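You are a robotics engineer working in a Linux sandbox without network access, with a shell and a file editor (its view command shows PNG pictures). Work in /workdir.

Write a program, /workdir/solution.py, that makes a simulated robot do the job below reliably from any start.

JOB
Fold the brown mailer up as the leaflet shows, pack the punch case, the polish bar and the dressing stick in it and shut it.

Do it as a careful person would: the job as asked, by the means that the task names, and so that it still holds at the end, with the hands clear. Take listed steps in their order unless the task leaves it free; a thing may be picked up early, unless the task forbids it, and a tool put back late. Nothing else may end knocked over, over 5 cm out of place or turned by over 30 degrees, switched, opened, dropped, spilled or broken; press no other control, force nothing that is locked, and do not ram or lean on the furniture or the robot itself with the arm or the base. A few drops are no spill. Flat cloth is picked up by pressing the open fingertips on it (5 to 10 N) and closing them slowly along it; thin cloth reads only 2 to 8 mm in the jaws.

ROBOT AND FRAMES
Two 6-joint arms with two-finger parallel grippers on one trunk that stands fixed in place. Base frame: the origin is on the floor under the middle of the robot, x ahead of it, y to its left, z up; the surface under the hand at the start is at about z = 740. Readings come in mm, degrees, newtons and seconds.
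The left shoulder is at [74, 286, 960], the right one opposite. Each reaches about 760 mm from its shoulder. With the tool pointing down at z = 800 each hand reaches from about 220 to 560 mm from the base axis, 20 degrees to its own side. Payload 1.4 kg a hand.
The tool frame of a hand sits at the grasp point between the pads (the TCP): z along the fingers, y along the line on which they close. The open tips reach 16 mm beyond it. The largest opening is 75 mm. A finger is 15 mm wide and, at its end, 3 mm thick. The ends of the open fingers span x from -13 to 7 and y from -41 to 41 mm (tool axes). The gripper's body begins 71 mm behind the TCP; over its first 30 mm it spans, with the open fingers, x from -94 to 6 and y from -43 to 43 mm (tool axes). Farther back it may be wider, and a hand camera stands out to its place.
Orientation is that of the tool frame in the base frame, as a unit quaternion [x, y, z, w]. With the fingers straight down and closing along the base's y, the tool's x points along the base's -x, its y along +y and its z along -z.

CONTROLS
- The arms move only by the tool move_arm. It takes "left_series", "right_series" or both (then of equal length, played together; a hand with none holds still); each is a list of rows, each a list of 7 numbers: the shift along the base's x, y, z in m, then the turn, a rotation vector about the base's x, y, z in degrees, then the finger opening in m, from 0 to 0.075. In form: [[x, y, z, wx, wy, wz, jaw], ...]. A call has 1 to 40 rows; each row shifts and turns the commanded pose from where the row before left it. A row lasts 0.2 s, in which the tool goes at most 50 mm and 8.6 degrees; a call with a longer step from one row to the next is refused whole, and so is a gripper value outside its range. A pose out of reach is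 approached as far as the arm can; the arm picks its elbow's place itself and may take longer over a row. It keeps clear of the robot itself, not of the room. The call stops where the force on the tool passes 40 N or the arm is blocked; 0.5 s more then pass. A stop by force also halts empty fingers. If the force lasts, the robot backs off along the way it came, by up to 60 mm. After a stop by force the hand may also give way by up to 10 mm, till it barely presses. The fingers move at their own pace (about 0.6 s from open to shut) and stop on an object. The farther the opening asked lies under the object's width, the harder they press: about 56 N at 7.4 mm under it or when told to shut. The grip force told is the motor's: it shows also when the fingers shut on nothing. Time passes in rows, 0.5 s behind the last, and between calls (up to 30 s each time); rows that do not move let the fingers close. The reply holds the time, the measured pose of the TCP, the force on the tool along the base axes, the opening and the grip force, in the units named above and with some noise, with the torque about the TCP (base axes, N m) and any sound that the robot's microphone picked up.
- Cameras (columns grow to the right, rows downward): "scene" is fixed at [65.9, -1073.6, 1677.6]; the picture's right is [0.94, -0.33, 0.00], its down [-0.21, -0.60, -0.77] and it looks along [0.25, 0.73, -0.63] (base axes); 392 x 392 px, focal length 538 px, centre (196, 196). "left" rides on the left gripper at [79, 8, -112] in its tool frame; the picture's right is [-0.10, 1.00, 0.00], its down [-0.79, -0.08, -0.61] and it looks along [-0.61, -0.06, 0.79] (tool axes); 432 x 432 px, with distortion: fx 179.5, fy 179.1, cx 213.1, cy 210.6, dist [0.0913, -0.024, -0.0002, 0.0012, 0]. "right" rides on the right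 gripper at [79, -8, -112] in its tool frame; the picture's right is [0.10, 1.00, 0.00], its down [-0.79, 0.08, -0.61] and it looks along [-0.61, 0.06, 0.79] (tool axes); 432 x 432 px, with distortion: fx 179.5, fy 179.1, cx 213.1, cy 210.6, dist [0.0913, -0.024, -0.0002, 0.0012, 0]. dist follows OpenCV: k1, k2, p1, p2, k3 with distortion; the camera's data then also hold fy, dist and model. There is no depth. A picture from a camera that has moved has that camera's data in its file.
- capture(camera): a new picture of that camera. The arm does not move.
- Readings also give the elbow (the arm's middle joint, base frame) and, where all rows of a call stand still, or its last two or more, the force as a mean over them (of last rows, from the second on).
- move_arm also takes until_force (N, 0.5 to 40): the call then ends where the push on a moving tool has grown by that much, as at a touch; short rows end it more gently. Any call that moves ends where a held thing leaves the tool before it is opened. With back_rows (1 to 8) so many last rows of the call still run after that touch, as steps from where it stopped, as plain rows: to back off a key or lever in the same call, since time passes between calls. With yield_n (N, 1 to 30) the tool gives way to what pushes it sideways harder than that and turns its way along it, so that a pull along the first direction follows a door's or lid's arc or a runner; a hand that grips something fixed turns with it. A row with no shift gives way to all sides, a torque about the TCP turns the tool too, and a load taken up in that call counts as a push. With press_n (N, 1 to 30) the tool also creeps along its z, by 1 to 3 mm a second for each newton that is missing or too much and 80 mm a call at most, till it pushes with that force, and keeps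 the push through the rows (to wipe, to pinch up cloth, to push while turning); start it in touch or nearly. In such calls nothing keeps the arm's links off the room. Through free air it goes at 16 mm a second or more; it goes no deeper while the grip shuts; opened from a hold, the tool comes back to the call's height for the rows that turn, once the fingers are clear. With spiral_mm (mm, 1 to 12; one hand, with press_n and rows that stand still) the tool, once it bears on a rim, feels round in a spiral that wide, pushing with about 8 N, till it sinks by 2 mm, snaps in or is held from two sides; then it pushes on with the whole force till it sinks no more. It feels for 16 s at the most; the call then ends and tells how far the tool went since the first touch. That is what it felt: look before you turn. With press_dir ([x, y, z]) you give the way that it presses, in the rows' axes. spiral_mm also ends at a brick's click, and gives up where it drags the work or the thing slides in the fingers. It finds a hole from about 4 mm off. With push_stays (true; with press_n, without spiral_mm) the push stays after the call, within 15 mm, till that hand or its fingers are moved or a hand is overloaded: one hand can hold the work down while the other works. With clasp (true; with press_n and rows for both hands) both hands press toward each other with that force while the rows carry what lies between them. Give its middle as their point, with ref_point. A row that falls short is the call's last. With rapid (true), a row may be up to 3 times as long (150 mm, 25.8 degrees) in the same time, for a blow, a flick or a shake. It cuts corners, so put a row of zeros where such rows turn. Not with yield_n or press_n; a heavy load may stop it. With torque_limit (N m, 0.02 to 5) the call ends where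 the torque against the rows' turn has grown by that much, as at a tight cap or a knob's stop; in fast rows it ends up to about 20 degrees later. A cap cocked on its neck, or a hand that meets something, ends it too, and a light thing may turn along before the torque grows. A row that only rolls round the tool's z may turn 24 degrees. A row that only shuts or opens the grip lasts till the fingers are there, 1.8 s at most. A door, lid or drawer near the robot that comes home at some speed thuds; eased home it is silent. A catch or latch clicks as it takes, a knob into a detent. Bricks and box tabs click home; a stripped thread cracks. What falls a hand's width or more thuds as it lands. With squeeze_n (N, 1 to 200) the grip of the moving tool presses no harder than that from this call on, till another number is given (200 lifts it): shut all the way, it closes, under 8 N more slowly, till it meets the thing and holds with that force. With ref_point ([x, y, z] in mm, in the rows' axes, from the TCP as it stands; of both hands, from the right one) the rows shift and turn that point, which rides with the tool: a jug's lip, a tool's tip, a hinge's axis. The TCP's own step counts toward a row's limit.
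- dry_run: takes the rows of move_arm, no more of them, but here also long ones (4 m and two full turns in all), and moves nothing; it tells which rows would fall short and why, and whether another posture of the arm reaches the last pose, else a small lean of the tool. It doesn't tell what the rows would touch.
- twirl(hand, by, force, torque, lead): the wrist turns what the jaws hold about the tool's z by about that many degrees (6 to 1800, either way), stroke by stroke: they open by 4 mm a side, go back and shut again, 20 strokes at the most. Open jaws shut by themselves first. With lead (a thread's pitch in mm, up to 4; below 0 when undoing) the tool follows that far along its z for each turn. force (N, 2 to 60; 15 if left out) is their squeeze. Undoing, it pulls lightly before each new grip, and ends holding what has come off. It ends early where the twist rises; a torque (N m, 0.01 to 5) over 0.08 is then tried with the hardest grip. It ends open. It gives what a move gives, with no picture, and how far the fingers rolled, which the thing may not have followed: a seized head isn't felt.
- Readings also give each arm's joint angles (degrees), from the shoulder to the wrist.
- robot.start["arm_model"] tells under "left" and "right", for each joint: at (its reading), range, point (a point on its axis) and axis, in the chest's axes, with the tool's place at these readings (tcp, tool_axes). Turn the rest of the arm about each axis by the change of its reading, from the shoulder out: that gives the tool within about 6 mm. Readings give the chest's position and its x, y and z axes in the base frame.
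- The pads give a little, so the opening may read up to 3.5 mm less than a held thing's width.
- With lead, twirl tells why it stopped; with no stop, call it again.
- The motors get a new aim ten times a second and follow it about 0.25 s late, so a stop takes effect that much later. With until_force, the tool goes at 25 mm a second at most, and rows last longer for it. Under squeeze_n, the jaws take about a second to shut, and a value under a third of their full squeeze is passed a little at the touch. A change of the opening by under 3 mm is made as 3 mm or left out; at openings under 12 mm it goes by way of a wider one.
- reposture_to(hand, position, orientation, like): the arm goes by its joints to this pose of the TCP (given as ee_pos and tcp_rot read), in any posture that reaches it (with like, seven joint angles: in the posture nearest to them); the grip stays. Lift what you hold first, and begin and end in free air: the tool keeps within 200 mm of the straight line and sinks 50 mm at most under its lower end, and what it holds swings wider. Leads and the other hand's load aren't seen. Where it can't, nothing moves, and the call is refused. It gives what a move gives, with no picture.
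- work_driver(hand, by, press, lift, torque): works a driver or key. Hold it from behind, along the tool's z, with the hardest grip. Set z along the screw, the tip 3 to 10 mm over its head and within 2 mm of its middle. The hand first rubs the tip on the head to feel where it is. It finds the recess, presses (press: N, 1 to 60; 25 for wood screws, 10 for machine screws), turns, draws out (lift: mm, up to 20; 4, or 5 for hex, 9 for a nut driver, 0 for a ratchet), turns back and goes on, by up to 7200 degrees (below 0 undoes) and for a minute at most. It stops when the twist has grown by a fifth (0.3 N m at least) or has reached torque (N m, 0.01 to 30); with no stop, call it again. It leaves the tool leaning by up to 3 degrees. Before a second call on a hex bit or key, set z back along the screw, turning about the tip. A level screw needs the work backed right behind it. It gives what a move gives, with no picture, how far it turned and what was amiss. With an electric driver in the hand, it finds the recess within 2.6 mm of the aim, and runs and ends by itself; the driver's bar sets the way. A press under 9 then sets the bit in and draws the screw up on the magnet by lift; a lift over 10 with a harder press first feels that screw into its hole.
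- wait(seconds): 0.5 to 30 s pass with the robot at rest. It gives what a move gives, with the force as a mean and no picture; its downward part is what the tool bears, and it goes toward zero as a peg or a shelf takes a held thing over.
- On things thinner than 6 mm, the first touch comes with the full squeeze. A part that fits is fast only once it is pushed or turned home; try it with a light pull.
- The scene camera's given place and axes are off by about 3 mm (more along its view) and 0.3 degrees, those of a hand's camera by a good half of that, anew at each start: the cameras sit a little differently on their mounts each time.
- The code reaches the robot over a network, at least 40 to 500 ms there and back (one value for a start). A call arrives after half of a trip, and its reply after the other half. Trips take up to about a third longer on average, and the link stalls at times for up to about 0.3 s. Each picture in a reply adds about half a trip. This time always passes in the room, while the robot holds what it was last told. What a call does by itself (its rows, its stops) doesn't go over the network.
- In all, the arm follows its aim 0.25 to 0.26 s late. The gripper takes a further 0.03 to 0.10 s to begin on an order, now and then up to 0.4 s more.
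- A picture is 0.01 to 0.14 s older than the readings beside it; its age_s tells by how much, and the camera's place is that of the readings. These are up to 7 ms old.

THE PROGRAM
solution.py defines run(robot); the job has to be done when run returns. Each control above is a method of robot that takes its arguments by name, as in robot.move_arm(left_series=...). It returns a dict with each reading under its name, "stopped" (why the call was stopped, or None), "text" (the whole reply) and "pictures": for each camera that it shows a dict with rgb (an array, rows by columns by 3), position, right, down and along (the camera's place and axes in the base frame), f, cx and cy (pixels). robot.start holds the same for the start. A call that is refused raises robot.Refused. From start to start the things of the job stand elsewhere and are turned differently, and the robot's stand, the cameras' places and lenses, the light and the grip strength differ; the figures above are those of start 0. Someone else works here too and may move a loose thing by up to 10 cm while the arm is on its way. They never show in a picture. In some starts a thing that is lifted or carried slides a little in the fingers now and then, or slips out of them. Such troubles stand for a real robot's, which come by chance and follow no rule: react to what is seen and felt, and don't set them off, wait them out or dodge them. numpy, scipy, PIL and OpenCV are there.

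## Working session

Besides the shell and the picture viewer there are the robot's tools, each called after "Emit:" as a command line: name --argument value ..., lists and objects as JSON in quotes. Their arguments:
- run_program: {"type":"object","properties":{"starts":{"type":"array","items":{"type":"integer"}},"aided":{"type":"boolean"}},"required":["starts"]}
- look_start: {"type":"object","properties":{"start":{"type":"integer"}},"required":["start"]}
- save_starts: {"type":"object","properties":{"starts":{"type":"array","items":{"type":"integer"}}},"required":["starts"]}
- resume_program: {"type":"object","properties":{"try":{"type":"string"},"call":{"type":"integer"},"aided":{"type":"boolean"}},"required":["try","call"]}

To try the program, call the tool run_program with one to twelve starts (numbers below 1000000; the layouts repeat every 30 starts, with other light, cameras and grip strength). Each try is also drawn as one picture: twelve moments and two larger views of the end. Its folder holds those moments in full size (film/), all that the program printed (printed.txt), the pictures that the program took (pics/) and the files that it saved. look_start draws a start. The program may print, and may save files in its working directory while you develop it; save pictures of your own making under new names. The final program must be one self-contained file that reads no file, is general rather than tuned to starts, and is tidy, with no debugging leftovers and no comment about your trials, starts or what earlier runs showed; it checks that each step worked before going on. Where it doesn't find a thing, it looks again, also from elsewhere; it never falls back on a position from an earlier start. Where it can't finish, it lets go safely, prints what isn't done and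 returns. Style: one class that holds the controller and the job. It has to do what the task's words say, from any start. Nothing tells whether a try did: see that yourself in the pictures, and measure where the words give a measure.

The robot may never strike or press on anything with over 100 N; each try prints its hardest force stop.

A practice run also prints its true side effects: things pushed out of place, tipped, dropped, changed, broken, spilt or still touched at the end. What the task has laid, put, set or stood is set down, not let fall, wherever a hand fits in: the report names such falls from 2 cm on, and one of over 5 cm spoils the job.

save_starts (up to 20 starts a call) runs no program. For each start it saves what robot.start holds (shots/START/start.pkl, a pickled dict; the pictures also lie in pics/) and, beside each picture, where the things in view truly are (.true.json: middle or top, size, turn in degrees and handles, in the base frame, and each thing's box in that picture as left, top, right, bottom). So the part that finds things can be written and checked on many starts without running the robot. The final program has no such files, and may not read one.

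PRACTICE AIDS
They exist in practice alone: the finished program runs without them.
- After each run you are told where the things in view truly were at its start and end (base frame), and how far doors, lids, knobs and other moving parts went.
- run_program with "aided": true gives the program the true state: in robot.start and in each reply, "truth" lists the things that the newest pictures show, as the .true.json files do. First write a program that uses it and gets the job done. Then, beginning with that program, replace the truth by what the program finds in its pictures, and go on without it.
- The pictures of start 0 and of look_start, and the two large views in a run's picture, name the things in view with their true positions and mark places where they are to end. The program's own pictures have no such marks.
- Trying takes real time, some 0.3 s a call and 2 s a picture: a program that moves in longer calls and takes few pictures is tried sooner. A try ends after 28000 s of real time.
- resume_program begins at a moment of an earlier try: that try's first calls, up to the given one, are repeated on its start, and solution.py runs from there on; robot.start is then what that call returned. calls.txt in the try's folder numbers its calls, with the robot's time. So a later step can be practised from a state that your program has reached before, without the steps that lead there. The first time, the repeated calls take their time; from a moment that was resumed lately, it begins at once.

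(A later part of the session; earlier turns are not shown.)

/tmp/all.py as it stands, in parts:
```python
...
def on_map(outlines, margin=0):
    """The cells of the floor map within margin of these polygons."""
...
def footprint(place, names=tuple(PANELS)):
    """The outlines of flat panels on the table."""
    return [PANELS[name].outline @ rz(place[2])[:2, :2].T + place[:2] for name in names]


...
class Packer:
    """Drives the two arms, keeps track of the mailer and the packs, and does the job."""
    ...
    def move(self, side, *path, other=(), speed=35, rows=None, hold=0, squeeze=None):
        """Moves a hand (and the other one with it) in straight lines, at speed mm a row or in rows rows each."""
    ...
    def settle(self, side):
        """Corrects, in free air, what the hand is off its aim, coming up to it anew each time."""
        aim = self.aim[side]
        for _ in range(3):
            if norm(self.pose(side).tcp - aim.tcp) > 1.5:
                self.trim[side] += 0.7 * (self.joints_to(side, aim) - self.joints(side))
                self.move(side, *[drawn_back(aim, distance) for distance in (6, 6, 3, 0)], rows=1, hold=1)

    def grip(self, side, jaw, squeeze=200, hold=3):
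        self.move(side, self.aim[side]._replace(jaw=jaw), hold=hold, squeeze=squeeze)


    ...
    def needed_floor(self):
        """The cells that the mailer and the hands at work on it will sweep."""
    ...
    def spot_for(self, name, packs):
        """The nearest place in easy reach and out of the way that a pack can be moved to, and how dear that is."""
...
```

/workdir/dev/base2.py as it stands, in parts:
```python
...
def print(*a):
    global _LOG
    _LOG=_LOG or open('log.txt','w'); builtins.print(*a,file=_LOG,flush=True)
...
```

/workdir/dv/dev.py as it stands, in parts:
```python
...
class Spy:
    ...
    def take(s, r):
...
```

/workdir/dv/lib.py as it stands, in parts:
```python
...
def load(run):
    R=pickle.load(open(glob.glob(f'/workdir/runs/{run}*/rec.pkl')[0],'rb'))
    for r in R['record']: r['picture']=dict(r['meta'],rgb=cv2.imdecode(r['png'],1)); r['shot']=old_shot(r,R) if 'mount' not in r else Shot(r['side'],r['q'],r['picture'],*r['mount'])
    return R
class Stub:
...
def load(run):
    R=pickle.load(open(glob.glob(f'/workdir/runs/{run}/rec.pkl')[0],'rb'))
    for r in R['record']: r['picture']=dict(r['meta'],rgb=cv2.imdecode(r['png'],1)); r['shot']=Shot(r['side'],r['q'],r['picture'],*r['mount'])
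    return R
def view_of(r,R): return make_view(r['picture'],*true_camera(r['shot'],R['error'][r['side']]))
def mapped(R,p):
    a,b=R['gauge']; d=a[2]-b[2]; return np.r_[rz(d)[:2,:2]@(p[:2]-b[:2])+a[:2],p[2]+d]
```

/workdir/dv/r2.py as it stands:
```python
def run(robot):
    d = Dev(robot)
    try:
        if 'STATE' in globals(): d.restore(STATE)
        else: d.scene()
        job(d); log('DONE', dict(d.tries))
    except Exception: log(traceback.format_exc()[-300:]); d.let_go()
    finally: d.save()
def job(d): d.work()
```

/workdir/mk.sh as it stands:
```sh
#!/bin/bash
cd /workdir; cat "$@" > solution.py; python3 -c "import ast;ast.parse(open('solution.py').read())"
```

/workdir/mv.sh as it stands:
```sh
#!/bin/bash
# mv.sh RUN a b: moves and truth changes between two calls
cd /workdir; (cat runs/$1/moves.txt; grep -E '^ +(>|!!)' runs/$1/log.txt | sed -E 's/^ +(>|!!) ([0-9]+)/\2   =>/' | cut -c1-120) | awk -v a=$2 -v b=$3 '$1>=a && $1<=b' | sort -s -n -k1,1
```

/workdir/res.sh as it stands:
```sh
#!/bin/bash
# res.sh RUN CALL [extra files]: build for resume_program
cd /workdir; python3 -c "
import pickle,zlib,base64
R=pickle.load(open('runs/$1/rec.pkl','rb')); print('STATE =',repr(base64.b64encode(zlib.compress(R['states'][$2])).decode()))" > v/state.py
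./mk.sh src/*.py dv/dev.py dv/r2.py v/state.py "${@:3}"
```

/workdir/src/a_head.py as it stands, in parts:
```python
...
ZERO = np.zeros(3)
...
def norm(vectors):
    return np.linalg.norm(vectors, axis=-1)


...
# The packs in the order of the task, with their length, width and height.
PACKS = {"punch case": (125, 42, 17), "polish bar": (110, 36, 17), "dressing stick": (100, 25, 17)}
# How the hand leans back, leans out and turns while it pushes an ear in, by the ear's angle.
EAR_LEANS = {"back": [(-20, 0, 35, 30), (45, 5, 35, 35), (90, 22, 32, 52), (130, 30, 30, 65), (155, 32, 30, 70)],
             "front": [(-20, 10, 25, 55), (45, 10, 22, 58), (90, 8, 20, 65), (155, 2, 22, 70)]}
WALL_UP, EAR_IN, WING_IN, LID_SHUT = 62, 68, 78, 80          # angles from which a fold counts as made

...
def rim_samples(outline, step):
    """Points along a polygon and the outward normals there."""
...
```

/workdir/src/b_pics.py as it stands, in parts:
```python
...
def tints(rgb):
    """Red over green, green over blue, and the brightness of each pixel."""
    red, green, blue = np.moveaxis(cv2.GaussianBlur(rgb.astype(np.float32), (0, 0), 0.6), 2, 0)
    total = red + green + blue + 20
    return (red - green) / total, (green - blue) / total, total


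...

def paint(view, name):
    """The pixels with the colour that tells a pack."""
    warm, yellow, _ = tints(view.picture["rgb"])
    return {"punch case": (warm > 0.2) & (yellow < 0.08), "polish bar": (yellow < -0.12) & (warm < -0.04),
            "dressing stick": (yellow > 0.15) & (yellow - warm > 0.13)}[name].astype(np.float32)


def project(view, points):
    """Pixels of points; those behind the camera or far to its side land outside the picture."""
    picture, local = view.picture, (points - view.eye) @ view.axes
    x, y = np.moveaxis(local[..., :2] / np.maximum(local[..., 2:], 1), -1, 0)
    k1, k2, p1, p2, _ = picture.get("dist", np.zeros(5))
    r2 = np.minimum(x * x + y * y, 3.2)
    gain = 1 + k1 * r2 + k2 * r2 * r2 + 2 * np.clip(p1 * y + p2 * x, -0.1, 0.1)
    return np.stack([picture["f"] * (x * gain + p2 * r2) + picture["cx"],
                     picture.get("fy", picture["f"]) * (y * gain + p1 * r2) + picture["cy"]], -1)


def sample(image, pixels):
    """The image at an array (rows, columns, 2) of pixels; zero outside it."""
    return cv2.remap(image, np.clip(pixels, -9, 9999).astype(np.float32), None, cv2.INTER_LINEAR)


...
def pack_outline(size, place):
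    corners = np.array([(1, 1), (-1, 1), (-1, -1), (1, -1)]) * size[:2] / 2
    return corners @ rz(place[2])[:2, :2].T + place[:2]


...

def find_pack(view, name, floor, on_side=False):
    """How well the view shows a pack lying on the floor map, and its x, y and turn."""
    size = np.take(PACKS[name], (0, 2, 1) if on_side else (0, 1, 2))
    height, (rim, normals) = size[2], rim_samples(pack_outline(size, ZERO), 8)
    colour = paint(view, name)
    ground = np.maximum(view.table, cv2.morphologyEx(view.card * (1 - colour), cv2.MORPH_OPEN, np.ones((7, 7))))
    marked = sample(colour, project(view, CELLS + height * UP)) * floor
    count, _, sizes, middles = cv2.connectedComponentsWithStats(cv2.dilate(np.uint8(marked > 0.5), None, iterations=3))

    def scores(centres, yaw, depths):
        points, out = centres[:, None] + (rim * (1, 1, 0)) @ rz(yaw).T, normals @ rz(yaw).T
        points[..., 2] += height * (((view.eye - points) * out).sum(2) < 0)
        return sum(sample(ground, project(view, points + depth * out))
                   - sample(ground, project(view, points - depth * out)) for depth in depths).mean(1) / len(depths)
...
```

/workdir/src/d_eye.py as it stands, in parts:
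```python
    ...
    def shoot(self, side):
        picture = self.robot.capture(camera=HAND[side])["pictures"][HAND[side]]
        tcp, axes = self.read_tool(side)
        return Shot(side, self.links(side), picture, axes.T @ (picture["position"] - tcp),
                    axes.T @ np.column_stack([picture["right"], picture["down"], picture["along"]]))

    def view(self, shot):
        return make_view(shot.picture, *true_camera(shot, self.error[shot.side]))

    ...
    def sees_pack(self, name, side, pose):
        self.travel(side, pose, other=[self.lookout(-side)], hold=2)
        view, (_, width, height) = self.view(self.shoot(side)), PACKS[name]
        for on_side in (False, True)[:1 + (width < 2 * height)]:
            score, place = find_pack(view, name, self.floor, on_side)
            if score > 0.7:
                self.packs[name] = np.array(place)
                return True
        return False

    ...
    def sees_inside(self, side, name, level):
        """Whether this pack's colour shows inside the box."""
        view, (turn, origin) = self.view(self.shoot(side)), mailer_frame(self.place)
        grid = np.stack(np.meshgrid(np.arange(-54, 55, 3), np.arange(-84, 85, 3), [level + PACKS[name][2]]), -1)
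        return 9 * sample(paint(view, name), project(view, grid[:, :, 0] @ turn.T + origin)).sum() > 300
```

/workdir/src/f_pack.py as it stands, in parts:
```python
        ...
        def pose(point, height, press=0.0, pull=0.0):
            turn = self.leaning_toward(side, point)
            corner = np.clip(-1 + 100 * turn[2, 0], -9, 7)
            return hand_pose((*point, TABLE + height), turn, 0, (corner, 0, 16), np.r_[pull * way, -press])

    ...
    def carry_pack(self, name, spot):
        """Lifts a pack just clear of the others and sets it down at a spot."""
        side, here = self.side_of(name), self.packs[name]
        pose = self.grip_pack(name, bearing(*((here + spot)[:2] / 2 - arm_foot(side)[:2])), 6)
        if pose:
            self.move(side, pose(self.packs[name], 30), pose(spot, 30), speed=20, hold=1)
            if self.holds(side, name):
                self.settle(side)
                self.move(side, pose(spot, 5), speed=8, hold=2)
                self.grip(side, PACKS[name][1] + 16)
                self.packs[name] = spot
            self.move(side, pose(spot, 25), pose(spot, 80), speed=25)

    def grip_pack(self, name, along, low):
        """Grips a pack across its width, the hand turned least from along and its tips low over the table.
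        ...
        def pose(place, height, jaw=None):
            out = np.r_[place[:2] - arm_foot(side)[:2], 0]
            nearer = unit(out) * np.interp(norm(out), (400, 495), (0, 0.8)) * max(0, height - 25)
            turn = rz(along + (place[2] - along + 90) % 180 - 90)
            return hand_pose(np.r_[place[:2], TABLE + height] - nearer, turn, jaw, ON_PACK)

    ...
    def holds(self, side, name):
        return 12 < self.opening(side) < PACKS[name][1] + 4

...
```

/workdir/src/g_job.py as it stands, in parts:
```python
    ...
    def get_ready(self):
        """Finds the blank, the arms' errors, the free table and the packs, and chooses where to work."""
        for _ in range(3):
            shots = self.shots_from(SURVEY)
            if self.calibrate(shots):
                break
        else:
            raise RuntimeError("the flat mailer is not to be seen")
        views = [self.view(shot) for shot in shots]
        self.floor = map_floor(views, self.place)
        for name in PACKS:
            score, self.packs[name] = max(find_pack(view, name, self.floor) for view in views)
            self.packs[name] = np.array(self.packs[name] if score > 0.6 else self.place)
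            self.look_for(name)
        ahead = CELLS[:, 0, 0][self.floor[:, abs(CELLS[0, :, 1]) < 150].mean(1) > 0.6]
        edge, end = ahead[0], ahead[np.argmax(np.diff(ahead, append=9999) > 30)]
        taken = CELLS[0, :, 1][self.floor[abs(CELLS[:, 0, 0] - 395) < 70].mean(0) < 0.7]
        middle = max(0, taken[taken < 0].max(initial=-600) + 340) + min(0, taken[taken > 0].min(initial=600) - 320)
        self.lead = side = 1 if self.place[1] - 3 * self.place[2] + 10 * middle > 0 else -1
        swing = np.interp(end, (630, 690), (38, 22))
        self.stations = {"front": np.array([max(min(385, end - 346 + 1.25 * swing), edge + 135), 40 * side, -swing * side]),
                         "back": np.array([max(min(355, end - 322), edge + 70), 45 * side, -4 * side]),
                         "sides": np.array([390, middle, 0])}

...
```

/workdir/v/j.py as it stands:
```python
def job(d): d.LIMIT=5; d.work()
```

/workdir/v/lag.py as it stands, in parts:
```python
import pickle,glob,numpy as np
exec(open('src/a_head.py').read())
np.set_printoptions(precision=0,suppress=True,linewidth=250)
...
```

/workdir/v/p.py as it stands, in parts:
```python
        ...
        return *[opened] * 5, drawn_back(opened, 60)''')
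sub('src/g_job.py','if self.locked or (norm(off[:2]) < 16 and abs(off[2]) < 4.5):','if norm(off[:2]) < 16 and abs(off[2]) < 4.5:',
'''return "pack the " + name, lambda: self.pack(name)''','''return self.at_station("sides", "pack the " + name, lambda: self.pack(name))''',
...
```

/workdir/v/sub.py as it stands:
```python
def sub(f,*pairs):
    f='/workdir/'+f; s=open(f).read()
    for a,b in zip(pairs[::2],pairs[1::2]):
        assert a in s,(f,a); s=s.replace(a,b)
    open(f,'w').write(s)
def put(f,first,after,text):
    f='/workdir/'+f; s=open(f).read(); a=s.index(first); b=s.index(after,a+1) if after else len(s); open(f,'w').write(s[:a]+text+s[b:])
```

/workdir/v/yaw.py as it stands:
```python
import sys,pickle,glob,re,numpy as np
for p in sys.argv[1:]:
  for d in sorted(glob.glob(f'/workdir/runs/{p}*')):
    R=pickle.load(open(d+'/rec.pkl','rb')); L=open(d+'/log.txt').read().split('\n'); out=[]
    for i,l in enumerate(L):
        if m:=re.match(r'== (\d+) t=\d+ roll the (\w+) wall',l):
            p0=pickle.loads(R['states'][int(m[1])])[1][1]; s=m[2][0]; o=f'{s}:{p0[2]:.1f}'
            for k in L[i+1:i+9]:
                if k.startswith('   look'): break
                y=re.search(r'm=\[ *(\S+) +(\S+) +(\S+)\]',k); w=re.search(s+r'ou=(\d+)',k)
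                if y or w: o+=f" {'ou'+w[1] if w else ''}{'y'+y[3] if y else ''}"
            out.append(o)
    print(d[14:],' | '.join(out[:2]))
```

```bash
cd /workdir && python3 - <<'EOF'
exec(open('/workdir/v/sub.py').read())
sub('src/a_head.py','''"dressing stick": (100, 25, 17)}
''','''"dressing stick": (100, 25, 17)}
# The colours and sizes by which a pack is known.  The stick's label is hidden once it has tumbled.
GUISES = {"punch case": [("red", PACKS["punch case"])], "polish bar": [("blue", PACKS["polish bar"])],
          "dressing stick": [("yellow", PACKS["dressing stick"]), ("grey", (100, 17, 25)), ("grey", (100, 25, 17))]}
''')
put('src/b_pics.py','def paint(','def project(','''def paint(view, colour):
    """The pixels of a colour.  Grey ones count only beyond the hand's own grey fingers."""
    warm, yellow, total = tints(view.picture["rgb"])
    grey = (abs(warm) < 0.05) & (yellow > -0.08) & (yellow - warm < 0.02) & (total > 120) & (total < 460)
    grey[int(view.picture["cy"]) - 32:] = False
    return np.float32({"red": (warm > 0.2) & (yellow < 0.08), "blue": (yellow < -0.12) & (warm < -0.04),
                       "yellow": (yellow > 0.15) & (yellow - warm > 0.13), "grey": grey}[colour])


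''')
sub('src/b_pics.py','''def find_pack(view, name, floor, on_side=False):
    """How well the view shows a pack lying on the floor map, and its x, y and turn."""
    size = np.take(PACKS[name], (0, 2, 1) if on_side else (0, 1, 2))
    height, (rim, normals) = size[2], rim_samples(pack_outline(size, ZERO), 8)
    colour = paint(view, name)
''','''def find_pack(view, floor, colour, size):
    """How well the view shows a pack of this colour and size lying on the floor map, and its x, y and turn."""
    height, (rim, normals) = size[2], rim_samples(pack_outline(size, ZERO), 8)
    colour = paint(view, colour)
''')
sub('src/d_eye.py','''        view, (_, width, height) = self.view(self.shoot(side)), PACKS[name]
        for on_side in (False, True)[:1 + (width < 2 * height)]:
            score, place = find_pack(view, name, self.floor, on_side)
''','''        view = self.view(self.shoot(side))
        for guise in GUISES[name]:
            score, place = find_pack(view, self.floor, *guise)
''','sample(paint(view, name), project','sample(paint(view, GUISES[name][0][0]), project')
sub('src/g_job.py','find_pack(view, name, self.floor) for','find_pack(view, self.floor, *GUISES[name][0]) for')
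sub('src/f_pack.py','''        if self.holds(side, name):
            self.move(side, pose(12), speed=25)
            self.settle(side)
            self.move(side, pose(-1), speed=5, hold=2)
            self.grip(side, width + 10, hold=4)
            self.move(side, pose(110 - level), speed=25, hold=1)
        if self.sees_inside(side, name, level):
''','''        laid = self.holds(side, name)
        if laid:
            self.move(side, pose(12), speed=25)
            self.settle(side)
            self.move(side, pose(-1), speed=5, hold=2)
            laid = self.holds(side, name)
            self.grip(side, width + 10, hold=4)
            self.move(side, pose(110 - level), speed=25, hold=1)
        if laid or self.sees_inside(side, name, level):
''')
EOF
cat > v/os.py <<'EOF'
exec(open('/workdir/dv/lib.py').read())
from multiprocessing import Pool
def one(run):
    try: R=load(run)
    except Exception: return []
    out=[]
    if R['floor'] is None or not R['gauge']: return []
    for i,r in enumerate(R['record']):
        if ('sees_pack' in r['where'] or i<26) and 'dressing stick' in r['truth'][2]:
            v=view_of(r,R); p=r['truth'][2]['dressing stick']; q=mapped(R,p[[0,1,3]])
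            for g in GUISES['dressing stick'][1:]:
                s,pl=find_pack(v,R['floor'],*g); e=norm(np.array(pl[:2])-q[:2])
                if (s>0.55 and e>12) or (p[4]>45 and r['n']<478): out.append((run,r['n'],g[1][1],round(float(s),2),round(float(e),1),np.round(pl).tolist()))
    return out
runs=[d.split('/')[-1] for p in sys.argv[1:] for d in sorted(glob.glob(f'/workdir/runs/{p}*'))]
with Pool(os.cpu_count()) as P:
    for o in P.map(one,runs):
        for l in o: print(*l)
EOF
nproc; time python3 v/os.py 119 103 101
```

```text
2
119_start58 16 17 0.82 18.4 [355.0, -466.0, 153.0]
119_start58 28 17 0.63 208.5 [163.0, -477.0, 90.0]
119_start58 33 17 0.58 534.6 [630.0, -6.0, 139.0]
119_start58 36 17 0.62 176.4 [460.0, -322.0, 91.0]
119_start58 36 25 0.71 385.0 [670.0, -231.0, 120.0]
119_start59 21 17 0.84 366.2 [879.0, -301.0, 136.0]
119_start59 22 25 0.61 714.4 [905.0, 399.0, 47.0]
119_start59 33 25 0.79 279.2 [804.0, -230.0, 134.0]
119_start59 36 17 0.66 225.2 [746.0, -160.0, 119.0]
119_start59 36 25 0.82 258.8 [784.0, -212.0, 127.0]
119_start59 37 25 0.66 693.9 [881.0, 390.0, 54.0]
119_start59 43 17 0.6 691.2 [322.0, 454.0, 179.0]
119_start59 45 17 0.87 12.2 [521.0, -217.0, 71.0]
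119_start60 3 17 0.55 195.9 [508.0, -263.0, 91.0]
119_start60 18 17 0.74 245.4 [692.0, -242.0, 143.0]
119_start60 18 25 0.68 245.3 [713.0, -257.0, 144.0]
119_start60 21 25 0.73 268.7 [829.0, -411.0, 126.0]
119_start60 30 25 0.8 282.1 [842.0, -493.0, 118.0]
119_start60 33 25 0.81 234.6 [749.0, -307.0, 129.0]
119_start60 36 17 0.82 236.5 [726.0, -279.0, 123.0]
119_start60 36 25 0.77 231.7 [740.0, -301.0, 123.0]
119_start61 21 17 0.71 518.7 [854.0, -440.0, 126.0]
119_start61 33 17 0.86 320.1 [695.0, -176.0, 133.0]
119_start61 33 25 0.8 383.1 [762.0, -251.0, 131.0]
119_start61 70 25 0.57 224.0 [163.0, -287.0, 89.0]
119_start62 21 17 0.86 404.7 [884.0, -581.0, 127.0]
119_start62 21 25 0.69 309.4 [826.0, -499.0, 123.0]
119_start62 22 17 0.59 684.7 [639.0, 352.0, 65.0]
119_start62 30 25 0.82 366.5 [838.0, -576.0, 116.0]
119_start62 36 17 0.58 345.0 [835.0, -546.0, 121.0]
119_start62 36 25 0.72 323.4 [827.0, -521.0, 119.0]
119_start62 43 25 0.57 727.6 [496.0, 395.0, 175.0]
119_start63 22 25 0.55 677.4 [799.0, 323.0, 51.0]
119_start63 31 25 0.73 697.4 [860.0, 323.0, 54.0]
119_start63 47 17 0.82 15.8 [590.0, -320.0, 147.0]
119_start64 18 25 0.69 185.2 [713.0, -153.0, 152.0]
119_start64 19 17 0.7 659.2 [691.0, 360.0, 47.0]
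119_start64 21 25 0.74 218.1 [805.0, -255.0, 132.0]
119_start64 33 17 0.56 180.3 [718.0, -164.0, 134.0]
119_start64 33 25 0.8 181.9 [725.0, -170.0, 134.0]
119_start64 36 17 0.76 193.3 [773.0, -228.0, 128.0]
119_start64 36 25 0.82 182.1 [718.0, -162.0, 127.0]
119_start65 12 25 0.56 812.0 [319.0, 453.0, 0.0]
119_start65 18 17 0.71 441.5 [770.0, -163.0, 153.0]
119_start65 18 25 0.86 445.8 [775.0, -165.0, 155.0]
119_start65 33 17 0.76 407.2 [696.0, -110.0, 137.0]
119_start65 36 25 0.82 428.6 [757.0, -167.0, 130.0]
119_start65 468 17 1.0 1.6 [367.0, -342.0, 4.0]
119_start65 468 25 0.71 3.4 [368.0, -344.0, 3.0]
119_start65 470 17 1.0 2.0 [367.0, -342.0, 4.0]
119_start65 470 25 0.65 2.0 [367.0, -343.0, 5.0]
119_start65 472 17 0.85 0.5 [365.0, -342.0, 5.0]
119_start65 472 25 0.72 1.5 [366.0, -340.0, 3.0]
119_start65 474 17 0.82 1.2 [366.0, -342.0, 4.0]
119_start65 474 25 0.52 4.0 [369.0, -342.0, -3.0]
119_start65 476 17 0.99 2.0 [367.0, -342.0, 5.0]
119_start65 476 25 0.53 3.3 [368.0, -339.0, 4.0]
119_start65 512 17 0.59 522.2 [739.0, 24.0, 89.0]
119_start65 512 25 0.6 519.1 [743.0, 15.0, 89.0]
103_start41 13 17 0.57 149.0 [334.0, -326.0, 12.0]
103_start41 18 17 0.82 229.9 [675.0, -180.0, 147.0]
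103_start41 18 25 0.89 229.5 [675.0, -180.0, 148.0]
103_start41 21 17 0.82 221.4 [682.0, -210.0, 126.0]
103_start41 21 25 0.72 260.7 [742.0, -284.0, 127.0]
103_start41 24 25 0.57 354.9 [646.0, 11.0, 89.0]
103_start41 25 17 0.57 392.8 [645.0, 53.0, 85.0]
103_start41 25 25 0.65 248.8 [679.0, -153.0, 9.0]
103_start41 30 17 0.65 258.1 [738.0, -328.0, 118.0]
103_start41 33 17 0.85 216.4 [635.0, -151.0, 130.0]
103_start41 33 25 0.74 213.9 [664.0, -193.0, 127.0]
103_start41 36 17 0.83 216.5 [659.0, -180.0, 123.0]
103_start41 36 25 0.75 216.6 [679.0, -215.0, 122.0]
103_start41 447 17 0.56 777.0 [385.0, 448.0, 180.0]
103_start42 18 17 0.63 192.8 [609.0, -187.0, 143.0]
103_start42 18 25 0.69 225.5 [641.0, -209.0, 143.0]
103_start42 21 17 0.63 308.1 [703.0, -303.0, 129.0]
103_start42 21 25 0.73 245.4 [657.0, -241.0, 121.0]
103_start42 30 17 0.61 437.9 [764.0, -457.0, 119.0]
103_start42 30 25 0.71 471.0 [785.0, -484.0, 117.0]
103_start42 33 17 0.81 192.8 [608.0, -167.0, 126.0]
103_start42 33 25 0.67 212.7 [629.0, -196.0, 125.0]
103_start42 36 17 0.75 233.0 [647.0, -223.0, 119.0]
103_start42 36 25 0.79 240.5 [653.0, -234.0, 120.0]
103_start43 12 17 0.67 753.7 [356.0, 498.0, 179.0]
103_start43 15 17 0.58 754.3 [398.0, 500.0, 181.0]
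103_start43 15 25 0.62 759.0 [404.0, 504.0, 0.0]
103_start43 18 17 0.85 332.8 [721.0, -183.0, 151.0]
103_start43 18 25 0.8 333.3 [722.0, -186.0, 148.0]
103_start43 21 17 0.86 507.3 [884.0, -390.0, 133.0]
103_start43 33 17 0.85 290.2 [663.0, -142.0, 133.0]
103_start43 33 25 0.66 17.9 [398.0, -272.0, 101.0]
103_start43 36 17 0.85 318.1 [708.0, -194.0, 125.0]
103_start43 36 25 0.83 317.0 [707.0, -195.0, 125.0]
103_start43 43 25 0.58 761.7 [480.0, 502.0, 0.0]
103_start43 76 17 0.57 125.0 [520.0, -264.0, 45.0]
103_start43 498 17 0.57 220.1 [521.0, -264.0, 45.0]
103_start44 22 25 0.7 906.4 [874.0, 455.0, 52.0]
103_start44 25 17 0.57 204.2 [502.0, -149.0, 8.0]
103_start44 30 17 0.86 387.2 [831.0, -399.0, 126.0]
103_start44 30 25 0.8 444.1 [875.0, -466.0, 126.0]
103_start44 33 25 0.73 299.0 [708.0, -199.0, 131.0]
103_start44 36 17 0.67 319.8 [757.0, -264.0, 125.0]
103_start44 36 25 0.78 339.9 [785.0, -303.0, 126.0]
103_start44 37 25 0.68 894.2 [859.0, 449.0, 57.0]
103_start45 10 17 0.57 233.4 [580.0, -117.0, 99.0]
103_start45 18 17 0.78 242.0 [582.0, -105.0, 100.0]
103_start45 18 25 0.86 404.4 [741.0, -54.0, 163.0]
103_start45 21 17 0.86 477.4 [855.0, -154.0, 145.0]
103_start45 22 17 0.56 549.7 [711.0, 195.0, 61.0]
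103_start45 24 17 0.57 254.0 [595.0, -103.0, 100.0]
103_start45 31 17 0.56 654.6 [706.0, 322.0, 68.0]
103_start45 33 17 0.83 383.1 [715.0, -51.0, 143.0]
103_start45 33 25 0.83 396.8 [745.0, -77.0, 141.0]
103_start45 37 17 0.61 228.5 [575.0, -120.0, 99.0]
103_start46 18 17 0.64 162.4 [627.0, -280.0, 100.0]
103_start46 33 17 0.86 320.0 [719.0, -56.0, 143.0]
103_start46 33 25 0.57 340.0 [764.0, -87.0, 143.0]
103_start46 45 17 0.81 173.1 [631.0, -308.0, 101.0]
103_start46 465 25 0.55 902.0 [602.0, 492.0, -1.0]
103_start47 6 17 0.61 331.0 [370.0, -439.0, 67.0]
103_start47 16 17 0.57 232.8 [411.0, -317.0, 153.0]
103_start47 33 17 0.7 228.1 [747.0, -37.0, 145.0]
103_start47 33 25 0.61 234.6 [795.0, -67.0, 145.0]
103_start47 37 17 0.84 718.0 [865.0, 446.0, 55.0]
103_start48 12 17 0.65 749.1 [293.0, 499.0, 1.0]
103_start48 18 17 0.69 618.5 [922.0, -463.0, 141.0]
103_start48 18 25 0.86 418.7 [740.0, -120.0, 158.0]
103_start48 27 17 0.55 747.4 [355.0, 499.0, 180.0]
103_start48 33 17 0.86 367.3 [666.0, -76.0, 139.0]
103_start48 45 17 0.57 211.7 [543.0, -182.0, 29.0]
103_start48 76 25 0.56 782.8 [570.0, 500.0, 0.0]
103_start48 684 17 0.59 33.7 [370.0, -275.0, 10.0]
103_start48 690 17 0.57 626.2 [664.0, 253.0, 96.0]
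103_start48 722 17 0.6 630.2 [664.0, 258.0, 96.0]
103_start48 722 25 0.6 629.7 [668.0, 255.0, 96.0]
103_start48 746 25 0.6 442.8 [739.0, -96.0, 3.0]
101_start30 36 17 0.74 188.2 [499.0, -274.0, 97.0]
101_start30 37 17 0.67 840.7 [862.0, 335.0, 49.0]
101_start30 37 25 0.79 850.4 [868.0, 343.0, 51.0]
101_start32 18 17 0.86 329.1 [868.0, -462.0, 140.0]
101_start32 21 25 0.61 328.2 [834.0, -519.0, 121.0]
101_start32 30 25 0.75 319.5 [813.0, -533.0, 115.0]
101_start32 36 17 0.64 242.3 [330.0, -381.0, 95.0]
101_start32 36 25 0.59 262.7 [333.0, -449.0, 97.0]
101_start33 18 17 0.86 273.3 [877.0, -331.0, 149.0]
101_start33 18 25 0.73 242.1 [845.0, -315.0, 151.0]
101_start33 21 17 0.82 248.0 [838.0, -408.0, 132.0]
101_start33 21 25 0.77 192.5 [794.0, -351.0, 127.0]
101_start33 30 17 0.86 276.7 [835.0, -478.0, 124.0]
101_start33 30 25 0.81 341.3 [870.0, -539.0, 123.0]
101_start33 36 25 0.69 137.1 [688.0, -218.0, 119.0]
101_start35 18 17 0.83 431.1 [754.0, -156.0, 155.0]
101_start35 18 25 0.82 440.1 [768.0, -163.0, 153.0]
101_start35 21 17 0.83 488.6 [851.0, -256.0, 137.0]
101_start35 21 25 0.77 502.9 [868.0, -270.0, 136.0]
101_start35 22 17 0.81 797.0 [661.0, 386.0, 63.0]
101_start35 22 25 0.64 859.1 [688.0, 442.0, 55.0]
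101_start35 33 17 0.67 401.4 [666.0, -83.0, 137.0]
101_start35 36 17 0.89 427.0 [755.0, -166.0, 129.0]
101_start35 36 25 0.79 429.1 [763.0, -177.0, 127.0]
101_start36 18 25 0.73 495.4 [822.0, -279.0, 147.0]
101_start36 21 17 0.8 495.5 [837.0, -362.0, 129.0]
101_start36 21 25 0.76 473.4 [813.0, -346.0, 127.0]
101_start36 22 17 0.62 665.4 [716.0, 143.0, 46.0]
101_start36 25 17 0.56 593.3 [685.0, 77.0, 91.0]
101_start36 36 17 0.59 482.0 [825.0, -385.0, 126.0]
101_start36 99 17 0.57 144.1 [470.0, -339.0, 175.0]
101_start38 16 17 0.85 18.0 [483.0, -220.0, 6.0]
101_start38 18 25 0.8 250.2 [749.0, -192.0, 151.0]
101_start38 21 25 0.62 172.3 [654.0, -139.0, 126.0]
101_start38 22 17 0.55 377.1 [681.0, 115.0, 59.0]
101_start38 33 17 0.71 194.2 [691.0, -181.0, 131.0]
101_start38 33 25 0.83 207.1 [707.0, -201.0, 132.0]
101_start38 36 25 0.75 207.4 [707.0, -208.0, 124.0]
101_start38 45 17 0.57 112.0 [440.0, -311.0, 175.0]
101_start38 404 17 0.58 734.2 [469.0, 500.0, -1.0]
101_start38 404 25 0.6 737.7 [472.0, 504.0, -1.0]
101_start38 432 17 0.85 12.5 [522.0, -238.0, 5.0]
101_start39 3 17 0.55 249.0 [555.0, -190.0, 109.0]
101_start39 18 17 0.88 385.8 [713.0, -245.0, 143.0]
101_start39 18 25 0.82 394.3 [723.0, -252.0, 144.0]
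101_start39 21 17 0.87 375.4 [705.0, -261.0, 125.0]
101_start39 21 25 0.7 367.0 [696.0, -255.0, 123.0]
101_start39 22 17 0.7 700.7 [592.0, 350.0, 64.0]
101_start39 22 25 0.67 722.7 [599.0, 371.0, 64.0]
101_start39 30 25 0.68 540.6 [833.0, -503.0, 119.0]
101_start39 34 17 0.6 525.3 [677.0, 96.0, 54.0]
101_start39 36 17 0.66 375.6 [706.0, -265.0, 121.0]
101_start39 36 25 0.79 376.7 [707.0, -271.0, 121.0]
101_start40 3 17 0.82 23.9 [467.0, -213.0, 101.0]
101_start40 18 17 0.85 198.0 [656.0, -168.0, 148.0]
101_start40 18 25 0.76 217.4 [681.0, -183.0, 149.0]
101_start40 30 25 0.7 412.5 [815.0, -462.0, 118.0]
101_start40 31 17 0.61 328.3 [639.0, 45.0, 61.0]
101_start40 33 17 0.85 199.5 [662.0, -183.0, 131.0]
101_start40 33 25 0.67 203.9 [670.0, -197.0, 128.0]
101_start40 36 17 0.83 243.1 [712.0, -256.0, 123.0]
101_start40 36 25 0.78 229.1 [699.0, -237.0, 124.0]
real	2m5.619s
user	3m47.115s
sys	0m2.973s
```

```bash
cd /workdir && python3 - <<'EOF'
exec(open('/workdir/v/sub.py').read())
sub('src/d_eye.py','''        view = self.view(self.shoot(side))
        for guise in GUISES[name]:
            score, place = find_pack(view, self.floor, *guise)
''','''        view, near = self.view(self.shoot(side)), norm(CELLS[..., :2] - self.packs[name][:2]) < 130
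        for colour, size in GUISES[name]:
            score, place = find_pack(view, self.floor & (near | (colour != "grey")), colour, size)
''')
EOF
./res.sh 119_start65 466 v/j.py
```

```text
(no output)
```

Emit:
resume_program --try "runs/119_start65" --call 466 --aided true

```text
start 65: the program ran to its end; ended at 1066 s after 118 calls; force stops 0; side effects: none; picture: runs/121_start65/film.png
truly, at the start (base frame, mm): brown mailer middle [363.0, -21.0, 741.0], turned -98.0 degrees; punch case middle [575.0, 272.0, 748.0], turned -129.0 degrees; brown mailer inside top [367.0, -21.0, 743.0], turned -98.0 degrees; polish bar middle [536.0, -316.0, 748.0], turned 85.0 degrees; dressing stick middle [380.0, -357.0, 748.0], turned 177.0 degrees; brown mailer left front ear middle [287.0, 113.0, 741.0], turned to -0.0 degrees (shut 90.0, open 0.0); brown mailer left outer wall middle [382.0, 113.0, 741.0], turned to -0.0 degrees (shut 90.0, open 0.0); brown mailer front wall middle [269.0, -7.0, 741.0], turned to -0.0 degrees (shut 90.0, open 0.0); brown mailer right inner wall middle [333.0, -233.0, 741.0], turned to 0.0 degrees (shut 90.0, open 0.0); brown mailer left wall top middle [388.0, 152.0, 741.0], turned to 0.0 degrees (shut 90.0, open 0.0); brown mailer right wall top middle [338.0, -194.0, 741.0], turned to 0.0 degrees (shut 90.0, open 0.0); brown mailer right outer wall middle [344.0, -154.0, 741.0], turned to -0.0 degrees (shut 90.0, open 0.0); brown mailer left inner wall middle [394.0, 191.0, 741.0], turned to 0.0 degrees (shut 90.0, open 0.0); brown mailer left back ear middle [474.0, 86.0, 741.0], turned to 0.0 degrees (shut 90.0, open 0.0); brown mailer right front ear middle [253.0, -127.0, 741.0], turned to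 -0.0 degrees (shut 90.0, open 0.0); brown mailer right back ear middle [439.0, -154.0, 741.0], turned to 0.0 degrees (shut 90.0, open 0.0)
truly, at the end (base frame, mm): brown mailer left wall top middle [389.0, 97.0, 815.0], turned to 89.6 degrees (shut 90.0, open 0.0); brown mailer right wall top middle [389.0, -94.0, 815.0], turned to 89.4 degrees (shut 90.0, open 0.0); brown mailer left outer wall middle [389.0, 100.0, 778.0], turned to 89.6 degrees (shut 90.0, open 0.0); brown mailer left lid wing middle [391.0, 89.0, 785.0], turned to 89.2 degrees (shut 90.0, open 0.0); brown mailer right outer wall middle [389.0, -97.0, 778.0], turned to 89.6 degrees (shut 90.0, open 0.0); brown mailer right lid wing middle [390.0, -85.0, 785.0], turned to 91.7 degrees (shut 90.0, open 0.0); brown mailer left inner wall middle [389.0, 93.0, 779.0], turned to 89.8 degrees (shut 90.0, open 0.0); brown mailer right inner wall middle [389.0, -90.0, 779.0], turned to 90.0 degrees (shut 90.0, open 0.0); brown mailer lid middle [389.0, 1.0, 812.0], turned to 91.3 degrees (shut 90.0, open 0.0); brown mailer front wall middle [330.0, 2.0, 778.0], turned to 89.3 degrees (shut 90.0, open 0.0); brown mailer tuck flap middle [333.0, 2.0, 777.0], turned to 88.4 degrees (shut 90.0, open 0.0); brown mailer back wall middle [447.0, 1.0, 778.0], turned to 91.0 degrees (shut 90.0, open 0.0); scrap tray middle [445.0, -520.0, 755.0], turned -88.0 degrees
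truly, parts that move: brown mailer left front ear turns from 90 (shut) to 0 (open) degrees: -0 at the start, -21.7 to 165.5 on the way, 89.5 at the end; brown mailer left outer wall turns from 90 (shut) to 0 (open) degrees: -0 at the start, -0.1 to 90.3 on the way, 89.6 at the end; brown mailer front wall turns from 90 (shut) to 0 (open) degrees: -0 at the start, -0 to 147.3 on the way, 89.3 at the end; brown mailer right inner wall turns from 90 (shut) to 0 (open) degrees: 0 at the start, 0 to 109.9 on the way, 90 at the end; brown mailer left wall top turns from 90 (shut) to 0 (open) degrees: 0 at the start, -1.5 to 90.6 on the way, 89.6 at the end; brown mailer right wall top turns from 90 (shut) to 0 (open) degrees: 0 at the start, -1.2 to 90.9 on the way, 89.4 at the end; brown mailer right outer wall turns from 90 (shut) to 0 (open) degrees: -0 at the start, -0.3 to 90.3 on the way, 89.6 at the end; brown mailer left inner wall turns from 90 (shut) to 0 (open) degrees: 0 at the start, 0 to 100.3 on the way, 89.8 at the end
```

```bash
cd /workdir && ./sm.sh 121 x; ./res.sh 119_start60 395 v/j.py
```

```text
121_start65 p:dr@466 GL@492 GR@513 T@537 LID@561 None@584  
```

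Emit:
resume_program --try "runs/119_start60" --call 395 --aided true

```text
start 60: the program ran to its end; ended at 1278 s after 292 calls; force stops 1, the hardest at 40 N; side effects: none; picture: runs/122_start60/film.png
truly, at the start (base frame, mm): brown mailer middle [332.0, -8.0, 741.0], turned -69.0 degrees; punch case middle [407.0, 297.0, 748.0], turned 33.0 degrees; brown mailer inside top [336.0, -7.0, 743.0], turned -69.0 degrees; polish bar middle [504.0, -263.0, 748.0], turned 91.0 degrees; dressing stick middle [567.0, -447.0, 748.0], turned 46.0 degrees; brown mailer left front ear middle [201.0, 72.0, 741.0], turned to -0.0 degrees (shut 90.0, open 0.0); brown mailer front wall middle [243.0, -42.0, 741.0], turned to -0.0 degrees (shut 90.0, open 0.0); brown mailer left outer wall middle [284.0, 118.0, 741.0], turned to -0.0 degrees (shut 90.0, open 0.0); brown mailer right inner wall middle [408.0, -208.0, 741.0], turned to 0.0 degrees (shut 90.0, open 0.0); brown mailer right wall top middle [394.0, -171.0, 741.0], turned to 0.0 degrees (shut 90.0, open 0.0); brown mailer left wall top middle [269.0, 155.0, 741.0], turned to 0.0 degrees (shut 90.0, open 0.0); brown mailer right front ear middle [287.0, -155.0, 741.0], turned to -0.0 degrees (shut 90.0, open 0.0); brown mailer right outer wall middle [380.0, -134.0, 741.0], turned to -0.0 degrees (shut 90.0, open 0.0); brown mailer left back ear middle [376.0, 139.0, 741.0], turned to 0.0 degrees (shut 90.0, open 0.0); brown mailer back wall middle [421.0, 26.0, 741.0], turned to -0.0 degrees (shut 90.0, open 0.0); brown mailer left inner wall middle [255.0, 192.0, 741.0], turned to 0.0 degrees (shut 90.0, open 0.0)
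truly, at the end (base frame, mm): brown mailer middle [403.0, -6.0, 741.0], turned -89.0 degrees; punch case middle [414.0, 285.0, 748.0], turned 43.0 degrees; brown mailer inside top [407.0, -6.0, 743.0], turned -89.0 degrees; polish bar middle [525.0, -334.0, 748.0], turned 93.0 degrees; dressing stick middle [508.0, -484.0, 748.0], turned 48.0 degrees; brown mailer right lid wing middle [463.0, -120.0, 872.0], turned to 0.1 degrees (shut 90.0, open 0.0); brown mailer left lid wing middle [460.0, 109.0, 872.0], turned to 1.0 degrees (shut 90.0, open 0.0); brown mailer right wall top middle [404.0, -101.0, 815.0], turned to 86.6 degrees (shut 90.0, open 0.0); brown mailer right front ear middle [370.0, -101.0, 777.0], turned to 89.5 degrees (shut 90.0, open 0.0); brown mailer left inner wall middle [400.0, 207.0, 753.0], turned to 15.8 degrees (shut 90.0, open 0.0); brown mailer right outer wall middle [404.0, -104.0, 778.0], turned to 89.6 degrees (shut 90.0, open 0.0); brown mailer right inner wall middle [404.0, -97.0, 779.0], turned to 92.8 degrees (shut 90.0, open 0.0); brown mailer left front ear middle [368.0, 90.0, 777.0], turned to 86.6 degrees (shut 90.0, open 0.0); brown mailer left wall top middle [401.0, 169.0, 742.0], turned to -0.3 degrees (shut 90.0, open 0.0); brown mailer left back ear middle [434.0, 91.0, 777.0], turned to 86.6 degrees (shut 90.0, open 0.0); brown mailer tuck flap middle [461.0, -5.0, 962.0], turned to -0.4 degrees (shut 90.0, open 0.0)
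truly, parts that move: brown mailer left front ear turns from 90 (shut) to 0 (open) degrees: -0 at the start, -20.8 to 165.3 on the way, 86.6 at the end; brown mailer front wall turns from 90 (shut) to 0 (open) degrees: -0 at the start, -0 to 146.9 on the way, 88.5 at the end; brown mailer left outer wall turns from 90 (shut) to 0 (open) degrees: -0 at the start, -0.1 to 1.6 on the way, 0.7 at the end; brown mailer right inner wall turns from 90 (shut) to 0 (open) degrees: 0 at the start, 0 to 110.9 on the way, 92.8 at the end; brown mailer right wall top turns from 90 (shut) to 0 (open) degrees: 0 at the start, -1.1 to 90.8 on the way, 86.6 at the end; brown mailer left wall top turns from 90 (shut) to 0 (open) degrees: 0 at the start, -1.3 to 0.5 on the way, -0.3 at the end; brown mailer right front ear turns from 90 (shut) to 0 (open) degrees: -0 at the start, -20.8 to 164.6 on the way, 89.5 at the end; brown mailer right outer wall turns from 90 (shut) to 0 (open) degrees: -0 at the start, -0.1 to 90.3 on the way, 89.6 at the end
```

```bash
cd /workdir && ./sm.sh 122 x; python3 v/yaw.py 122; grep -A2 set_wall runs/122*/moves.txt | grep grip: | sed -E 's/^([0-9]+).* j([0-9.]+\/[0-9]+).*/\1:\2/' | tr '\n' ' '
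```

```text
122_start60 SQ@395 WR@413{rfrea=105(90) rbaea=104(90) rto=70(90) rin=104(89)} WL@452 ?WL@483 WL@499 ?WL@530 WL@546 ?WL@577 WL@593 ?WL@624 WL@640 ?WL@671 WL@687  
122_start60 r:1.0 ou73 ou80 ou88 | l:2.0 y2 y2 y1
400:2.3/26 401:2.3/56 419:2.3/29 420:2.3/56 425:2.3/26 426:2.3/56 458:8.7/37 459:8.7/37 505:9.1/28 506:8.7/56 552:9.1/35 553:9.1/34 599:9.1/28 600:8.7/56 646:9.1/26 647:8.7/56 
```

```bash
cd /workdir && ./mv.sh 122_start60 413 472 | cut -c1-150; grep look runs/122_start60/log.txt | head -4 | cut -c1-200
```

```text
414 roll_side:1222 r at[-12 -270 60] e[-2.3 2. 2.6] r[0 0 0] F[0 1 1] j0.0/43
415 take_ear:1149 l at[1 96 98] e[0.6 0.2 -2.4] r[0 0 0] F[-1 3 1] j39.9/0
416 take_ear:1150 l at[34 96 48] e[1. -0.3 0.1] r[0 0 0] F[-6 4 2] j39.9/0
417 grip:791 l at[34 96 48] e[2.5 -0.2 -0.3] r[0 0 0] F[-1 0 0] j2.7/14
417   => lbaea=90
418 set_wall:1155 l at[34 96 48] e[1. -1.6 -0.8] r[0 0 0] F[-1 1 4] j2.7/14
419 grip:791 l at[34 96 48] e[1.1 -1.4 -0.8] r[0 0 0] F[-2 1 4] j2.3/29
420 grip:791 l at[34 96 48] e[1.2 -1.3 -0.8] r[0 0 0] F[-2 1 4] j2.3/56
421 lift_side:1198 r at[-12 -262 7] e[-1.9 1.5 -0.1] r[0 0 0] F[1 -1 2] j0.0/43
422 lift_side:1199 r at[-12 -235 6] e[0.9 -3.3 0.6] r[-1 0 -1] F[4 -7 -4] j0.0/43
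423 lift_side:1200 r at[7 -102 127] e[1.3 -0.2 1.8] r[0 0 0] F[-2 -2 1] j0.0/43
423   => rou=73 rto=8 rin=30
424 set_wall:1155 l at[22 96 40] e[5.5 1.1 2.6] r[0 -1 1] F[0 0 5] j2.7/14
424   => back=90
425 grip:791 l at[22 96 40] e[5.4 1. 2.7] r[0 -1 1] F[2 0 3] j2.3/26
426 grip:791 l at[22 96 40] e[5.3 1. 2.7] r[0 -1 1] F[1 0 2] j2.3/56
427 lift_side:1204 r at[16 -128 102] e[0. 1.6 -1.3] r[0 0 0] F[-1 0 1] j74.9/0
427   => rou=80 rto=6 rin=25
428 lift_side:1205 r at[1 -76 46] e[-0.2 -2.2 -1.6] r[0 0 0] F[-1 -1 1] j52.8/0
428   => rou=88 rto=86 rin=42
429   => rfrea=90 rto=69 rin=111
429   => ['stopped in row 15 (right hand): the held thing left the tool; the commanded pose is now the measured one']
430 roll_side:1229 r at[0 -96 20] e[1.4 1.1 3. ] r[0 -1 0] F[1 2 3] j14.1/2
430   => rto=75 rin=104
431 grip:791 r at[0 -96 20] e[-2.4 0.9 0.2] r[1 0 0] F[-2 -1 3] j8.4/56
431   => rto=78
432 press_tabs:1261 r at[10 -95 17] e[-3.7 1.1 -2.3] r[0 0 0] F[-2 -1 0] j14.4/0
432   => rin=101
433 press_tabs:1262 r at[10 -95 13] e[-3.1 0.3 -0.6] r[0 0 0] F[-5 -2 6] j9.5/3
433   => ['heard: click, click']
434 press_tabs:1264 r at[10 -95 8] e[-3.5 0.2 2.8] r[0 1 0] F[-4 -1 17] j9.5/3
434   => rto=80
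435 press_tabs:1264 r at[10 -95 7] e[-4. -0.2 2.6] r[0 1 0] F[-4 1 21] j9.5/2
435   => rto=86 rin=94
436 press_tabs:1264 r at[10 -95 7] e[-4.7 -0.6 1.3] r[-1 1 0] F[-1 2 25] j9.5/2
436   => rto=91 rin=90 m=[389   2   2]
437 press_tabs:1264 r at[10 -95 7] e[-7.7 -2.4 -1.9] r[-1 1 0] F[-3 0 26] j9.5/3
438 press_tabs:1267 r at[10 -95 12] e[-2. -0.3 -0.7] r[0 1 0] F[-1 3 2] j9.5/3
439 grip:791 r at[10 -95 12] e[-1.5 -0.4 -0.8] r[0 1 0] F[-1 1 1] j30.4/0
440 roll_side:1243 r at[-46 -95 95] e[0.9 1.1 -2.2] r[0 0 0] F[2 1 -1] j30.4/0
441 grip:791 l at[22 96 40] e[-15.1 7.7 -12.6] r[2 3 -1] F[-1 0 1] j40.3/0
441   => lbaea=87
442 leave_ear:1161 l at[-19 96 84] e[-0.5 -3. 0.2] r[0 0 0] F[2 0 -2] j40.3/0
442   => front=88
443 both_to:810 l at[-18 192 190] e[-3.4 -0.9 -2.8] r[0 0 -1] F[0 0 0] j74.9/0 r at[-20 -188 190] e[1.8 0.6 -2.2] r[0 0 0] F[-3 1 -1] j74.9/0
444 both_to:810 l at[-28 232 190] e[-1.5 -0.7 0. ] r[0 0 0] F[1 1 0] j74.9/0 r at[-30 -228 190] e[-0.4 -0.6 1.1] r[0 0 0] F[2 1 1] j74.9/0
447 both_to:810 l at[-98 132 160] e[1.1 -0.7 0. ] r[0 0 0] F[2 -2 2] j74.9/0 r at[-99 -128 160] e[0.9 0.5 1.2] r[0 0 0] F[1 0 1] j74.9/0
450 both_to:810 l at[-18 192 190] e[-1.1 -0.7 1. ] r[0 0 0] F[1 1 0] j74.9/0 r at[-20 -188 190] e[-1.8 -1. -0.6] r[0 0 0] F[-2 1 -1] j74.9/0
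453 roll_side:1222 l at[-12 270 60] e[-1.3 -1.5 2.3] r[0 0 0] F[-1 -1 2] j0.0/43
454 take_ear:1149 r at[-13 -96 89] e[1.3 -3.1 1.4] r[0 0 0] F[4 4 -2] j39.9/0
455 take_ear:1150 r at[25 -96 43] e[-1.5 -0.6 -1. ] r[0 0 0] F[-5 -3 2] j39.9/0
456 grip:791 r at[25 -96 43] e[1.2 0.7 -0.1] r[0 0 0] F[1 2 0] j9.1/22
457 set_wall:1155 r at[27 -96 44] e[-0.2 0.6 -1.5] r[0 0 0] F[-2 -1 4] j9.1/23
458 grip:791 r at[27 -96 44] e[0.1 0.5 -1.4] r[0 0 0] F[-2 0 3] j8.7/37
459 grip:791 r at[27 -96 44] e[0.1 0.5 -1.4] r[0 0 0] F[-1 0 3] j8.7/37
460 lift_side:1198 l at[-12 262 7] e[1. -4.9 9.5] r[-1 0 1] F[-2 -1 6] j0.0/42
461 lift_side:1199 l at[-12 235 6] e[7.1 5.7 8.1] r[-1 -1 1] F[1 6 3] j0.0/43
461   => m=[390  -5   2]
462 lift_side:1200 l at[7 102 127] e[-0.7 -0.6 -0.2] r[0 0 -1] F[3 2 0] j0.0/42
462   => m=[392  -9   2]
463 lift_side:1204 l at[16 128 102] e[-2.2 -1.6 -1.2] r[0 1 0] F[1 0 1] j74.9/0
464 lift_side:1205 l at[1 76 46] e[-10.4 10.6 -12.2] r[2 2 0] F[-3 3 2] j52.8/0
465 roll_side:1229 l at[0 96 20] e[-6. 1.3 -5.9] r[0 1 0] F[2 -2 -1] j11.0/0
465   => lfrea=75
466 grip:791 l at[0 96 20] e[-5. -2.1 -5.2] r[0 1 0] F[1 -2 0] j2.3/56
466   => lfrea=90 m=[391  -1   1]
467 grip:791 l at[0 96 20] e[-5.1 -2. -5.2] r[0 1 0] F[1 -2 0] j2.3/56
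468 grip:791 l at[0 96 20] e[-5.1 -2. -5.2] r[0 1 0] F[1 -3 0] j2.3/56
469 roll_side:1240 l at[5 80 63] e[-7. 5.7 -12.2] r[2 2 0] F[-3 1 3] j66.1/0
469   => lfrea=87
470 grip:791 l at[5 80 63] e[-6.7 6.1 -11.9] r[2 2 0] F[0 -1 1] j74.9/0
471 roll_side:1243 l at[-51 134 126] e[-0.4 0.5 -0.5] r[0 0 0] F[-4 -2 -1] j74.9/0
472 grip:791 r at[27 -96 44] e[-8.7 -6.8 -8.6] r[-1 3 0] F[-1 -1 2] j39.5/0
   look [388.8  -1.8   0.3] off truth [ 0.7  0.6 -0.3] at [389  -2   0]  
   look [389.5  -0.7   1.3] off truth [ 0.4 -0.2 -0.2] at [390  -1   1] rfrea=105(90) rbaea=104(90) rto=70(90) rin=104(89) 
   look [391.3  -3.6   1.1] off truth [ 0.2 -0.1  0.5] at [391  -4   1]  
   look [391.4  -3.5   1.1] off truth [ 0.3 -0.   0.5] at [391  -3   1]  
```

```bash
cd /workdir && cat > v/fl.py <<'EOF'
exec(open('/workdir/dv/lib.py').read())
ims=[]
for a in sys.argv[1:]:
    run,call=a.split('@'); R=load(run); d=Packer(Stub()); st=pickle.loads(R['states'][int(call)])[0]; d.__dict__.update(st)
    print(a,d.stations,d.packs,{n:d.spot_for(n,d.packs) for n in d.packs})
    im=np.dstack([d.floor*120,d.needed_floor()*120,on_map([pack_outline(PACKS[n],p) for n,p in d.packs.items()]+footprint(d.place,['base']))*255]).astype(np.uint8)[::-1,::-1]
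    ims.append(cv2.resize(im,None,fx=2,fy=2,interpolation=0))
cv2.imwrite('/tmp/a.png',np.hstack(ims))
EOF
python3 v/fl.py 119_start60@47 122_start60@452
```

```text
119_start60@47 {'front': array([376.5, -40. ,  22. ]), 'back': array([355, -45,   4]), 'sides': array([390,   0,   0])} {'punch case': array([409.1, 294.3,  32. ]), 'polish bar': array([ 501.3, -265.8,   91.4]), 'dressing stick': array([ 563.7, -449.1,   46. ])} {'punch case': (array([409.1, 294.3,  32. ]), 10000.0), 'polish bar': (array([ 525. , -335. ,   91.4]), np.float64(73.15307551109115)), 'dressing stick': (array([ 520., -435.,   46.]), np.float64(45.880591361216766))}
122_start60@452 {'front': array([376.5, -40. ,  22. ]), 'back': array([355, -45,   4]), 'sides': array([390,   0,   0])} {'punch case': array([415.2, 303.3,  29.3]), 'polish bar': array([ 521.1, -336.9,   92.7]), 'dressing stick': array([ 504. , -487.1,   46.6])} {'punch case': (array([415.2, 303.3,  29.3]), 10000.0), 'polish bar': (array([ 520. , -335. ,   92.7]), np.float64(2.1960526481012144)), 'dressing stick': (array([ 505. , -475. ,   46.6]), np.float64(12.155980375619755))}
```

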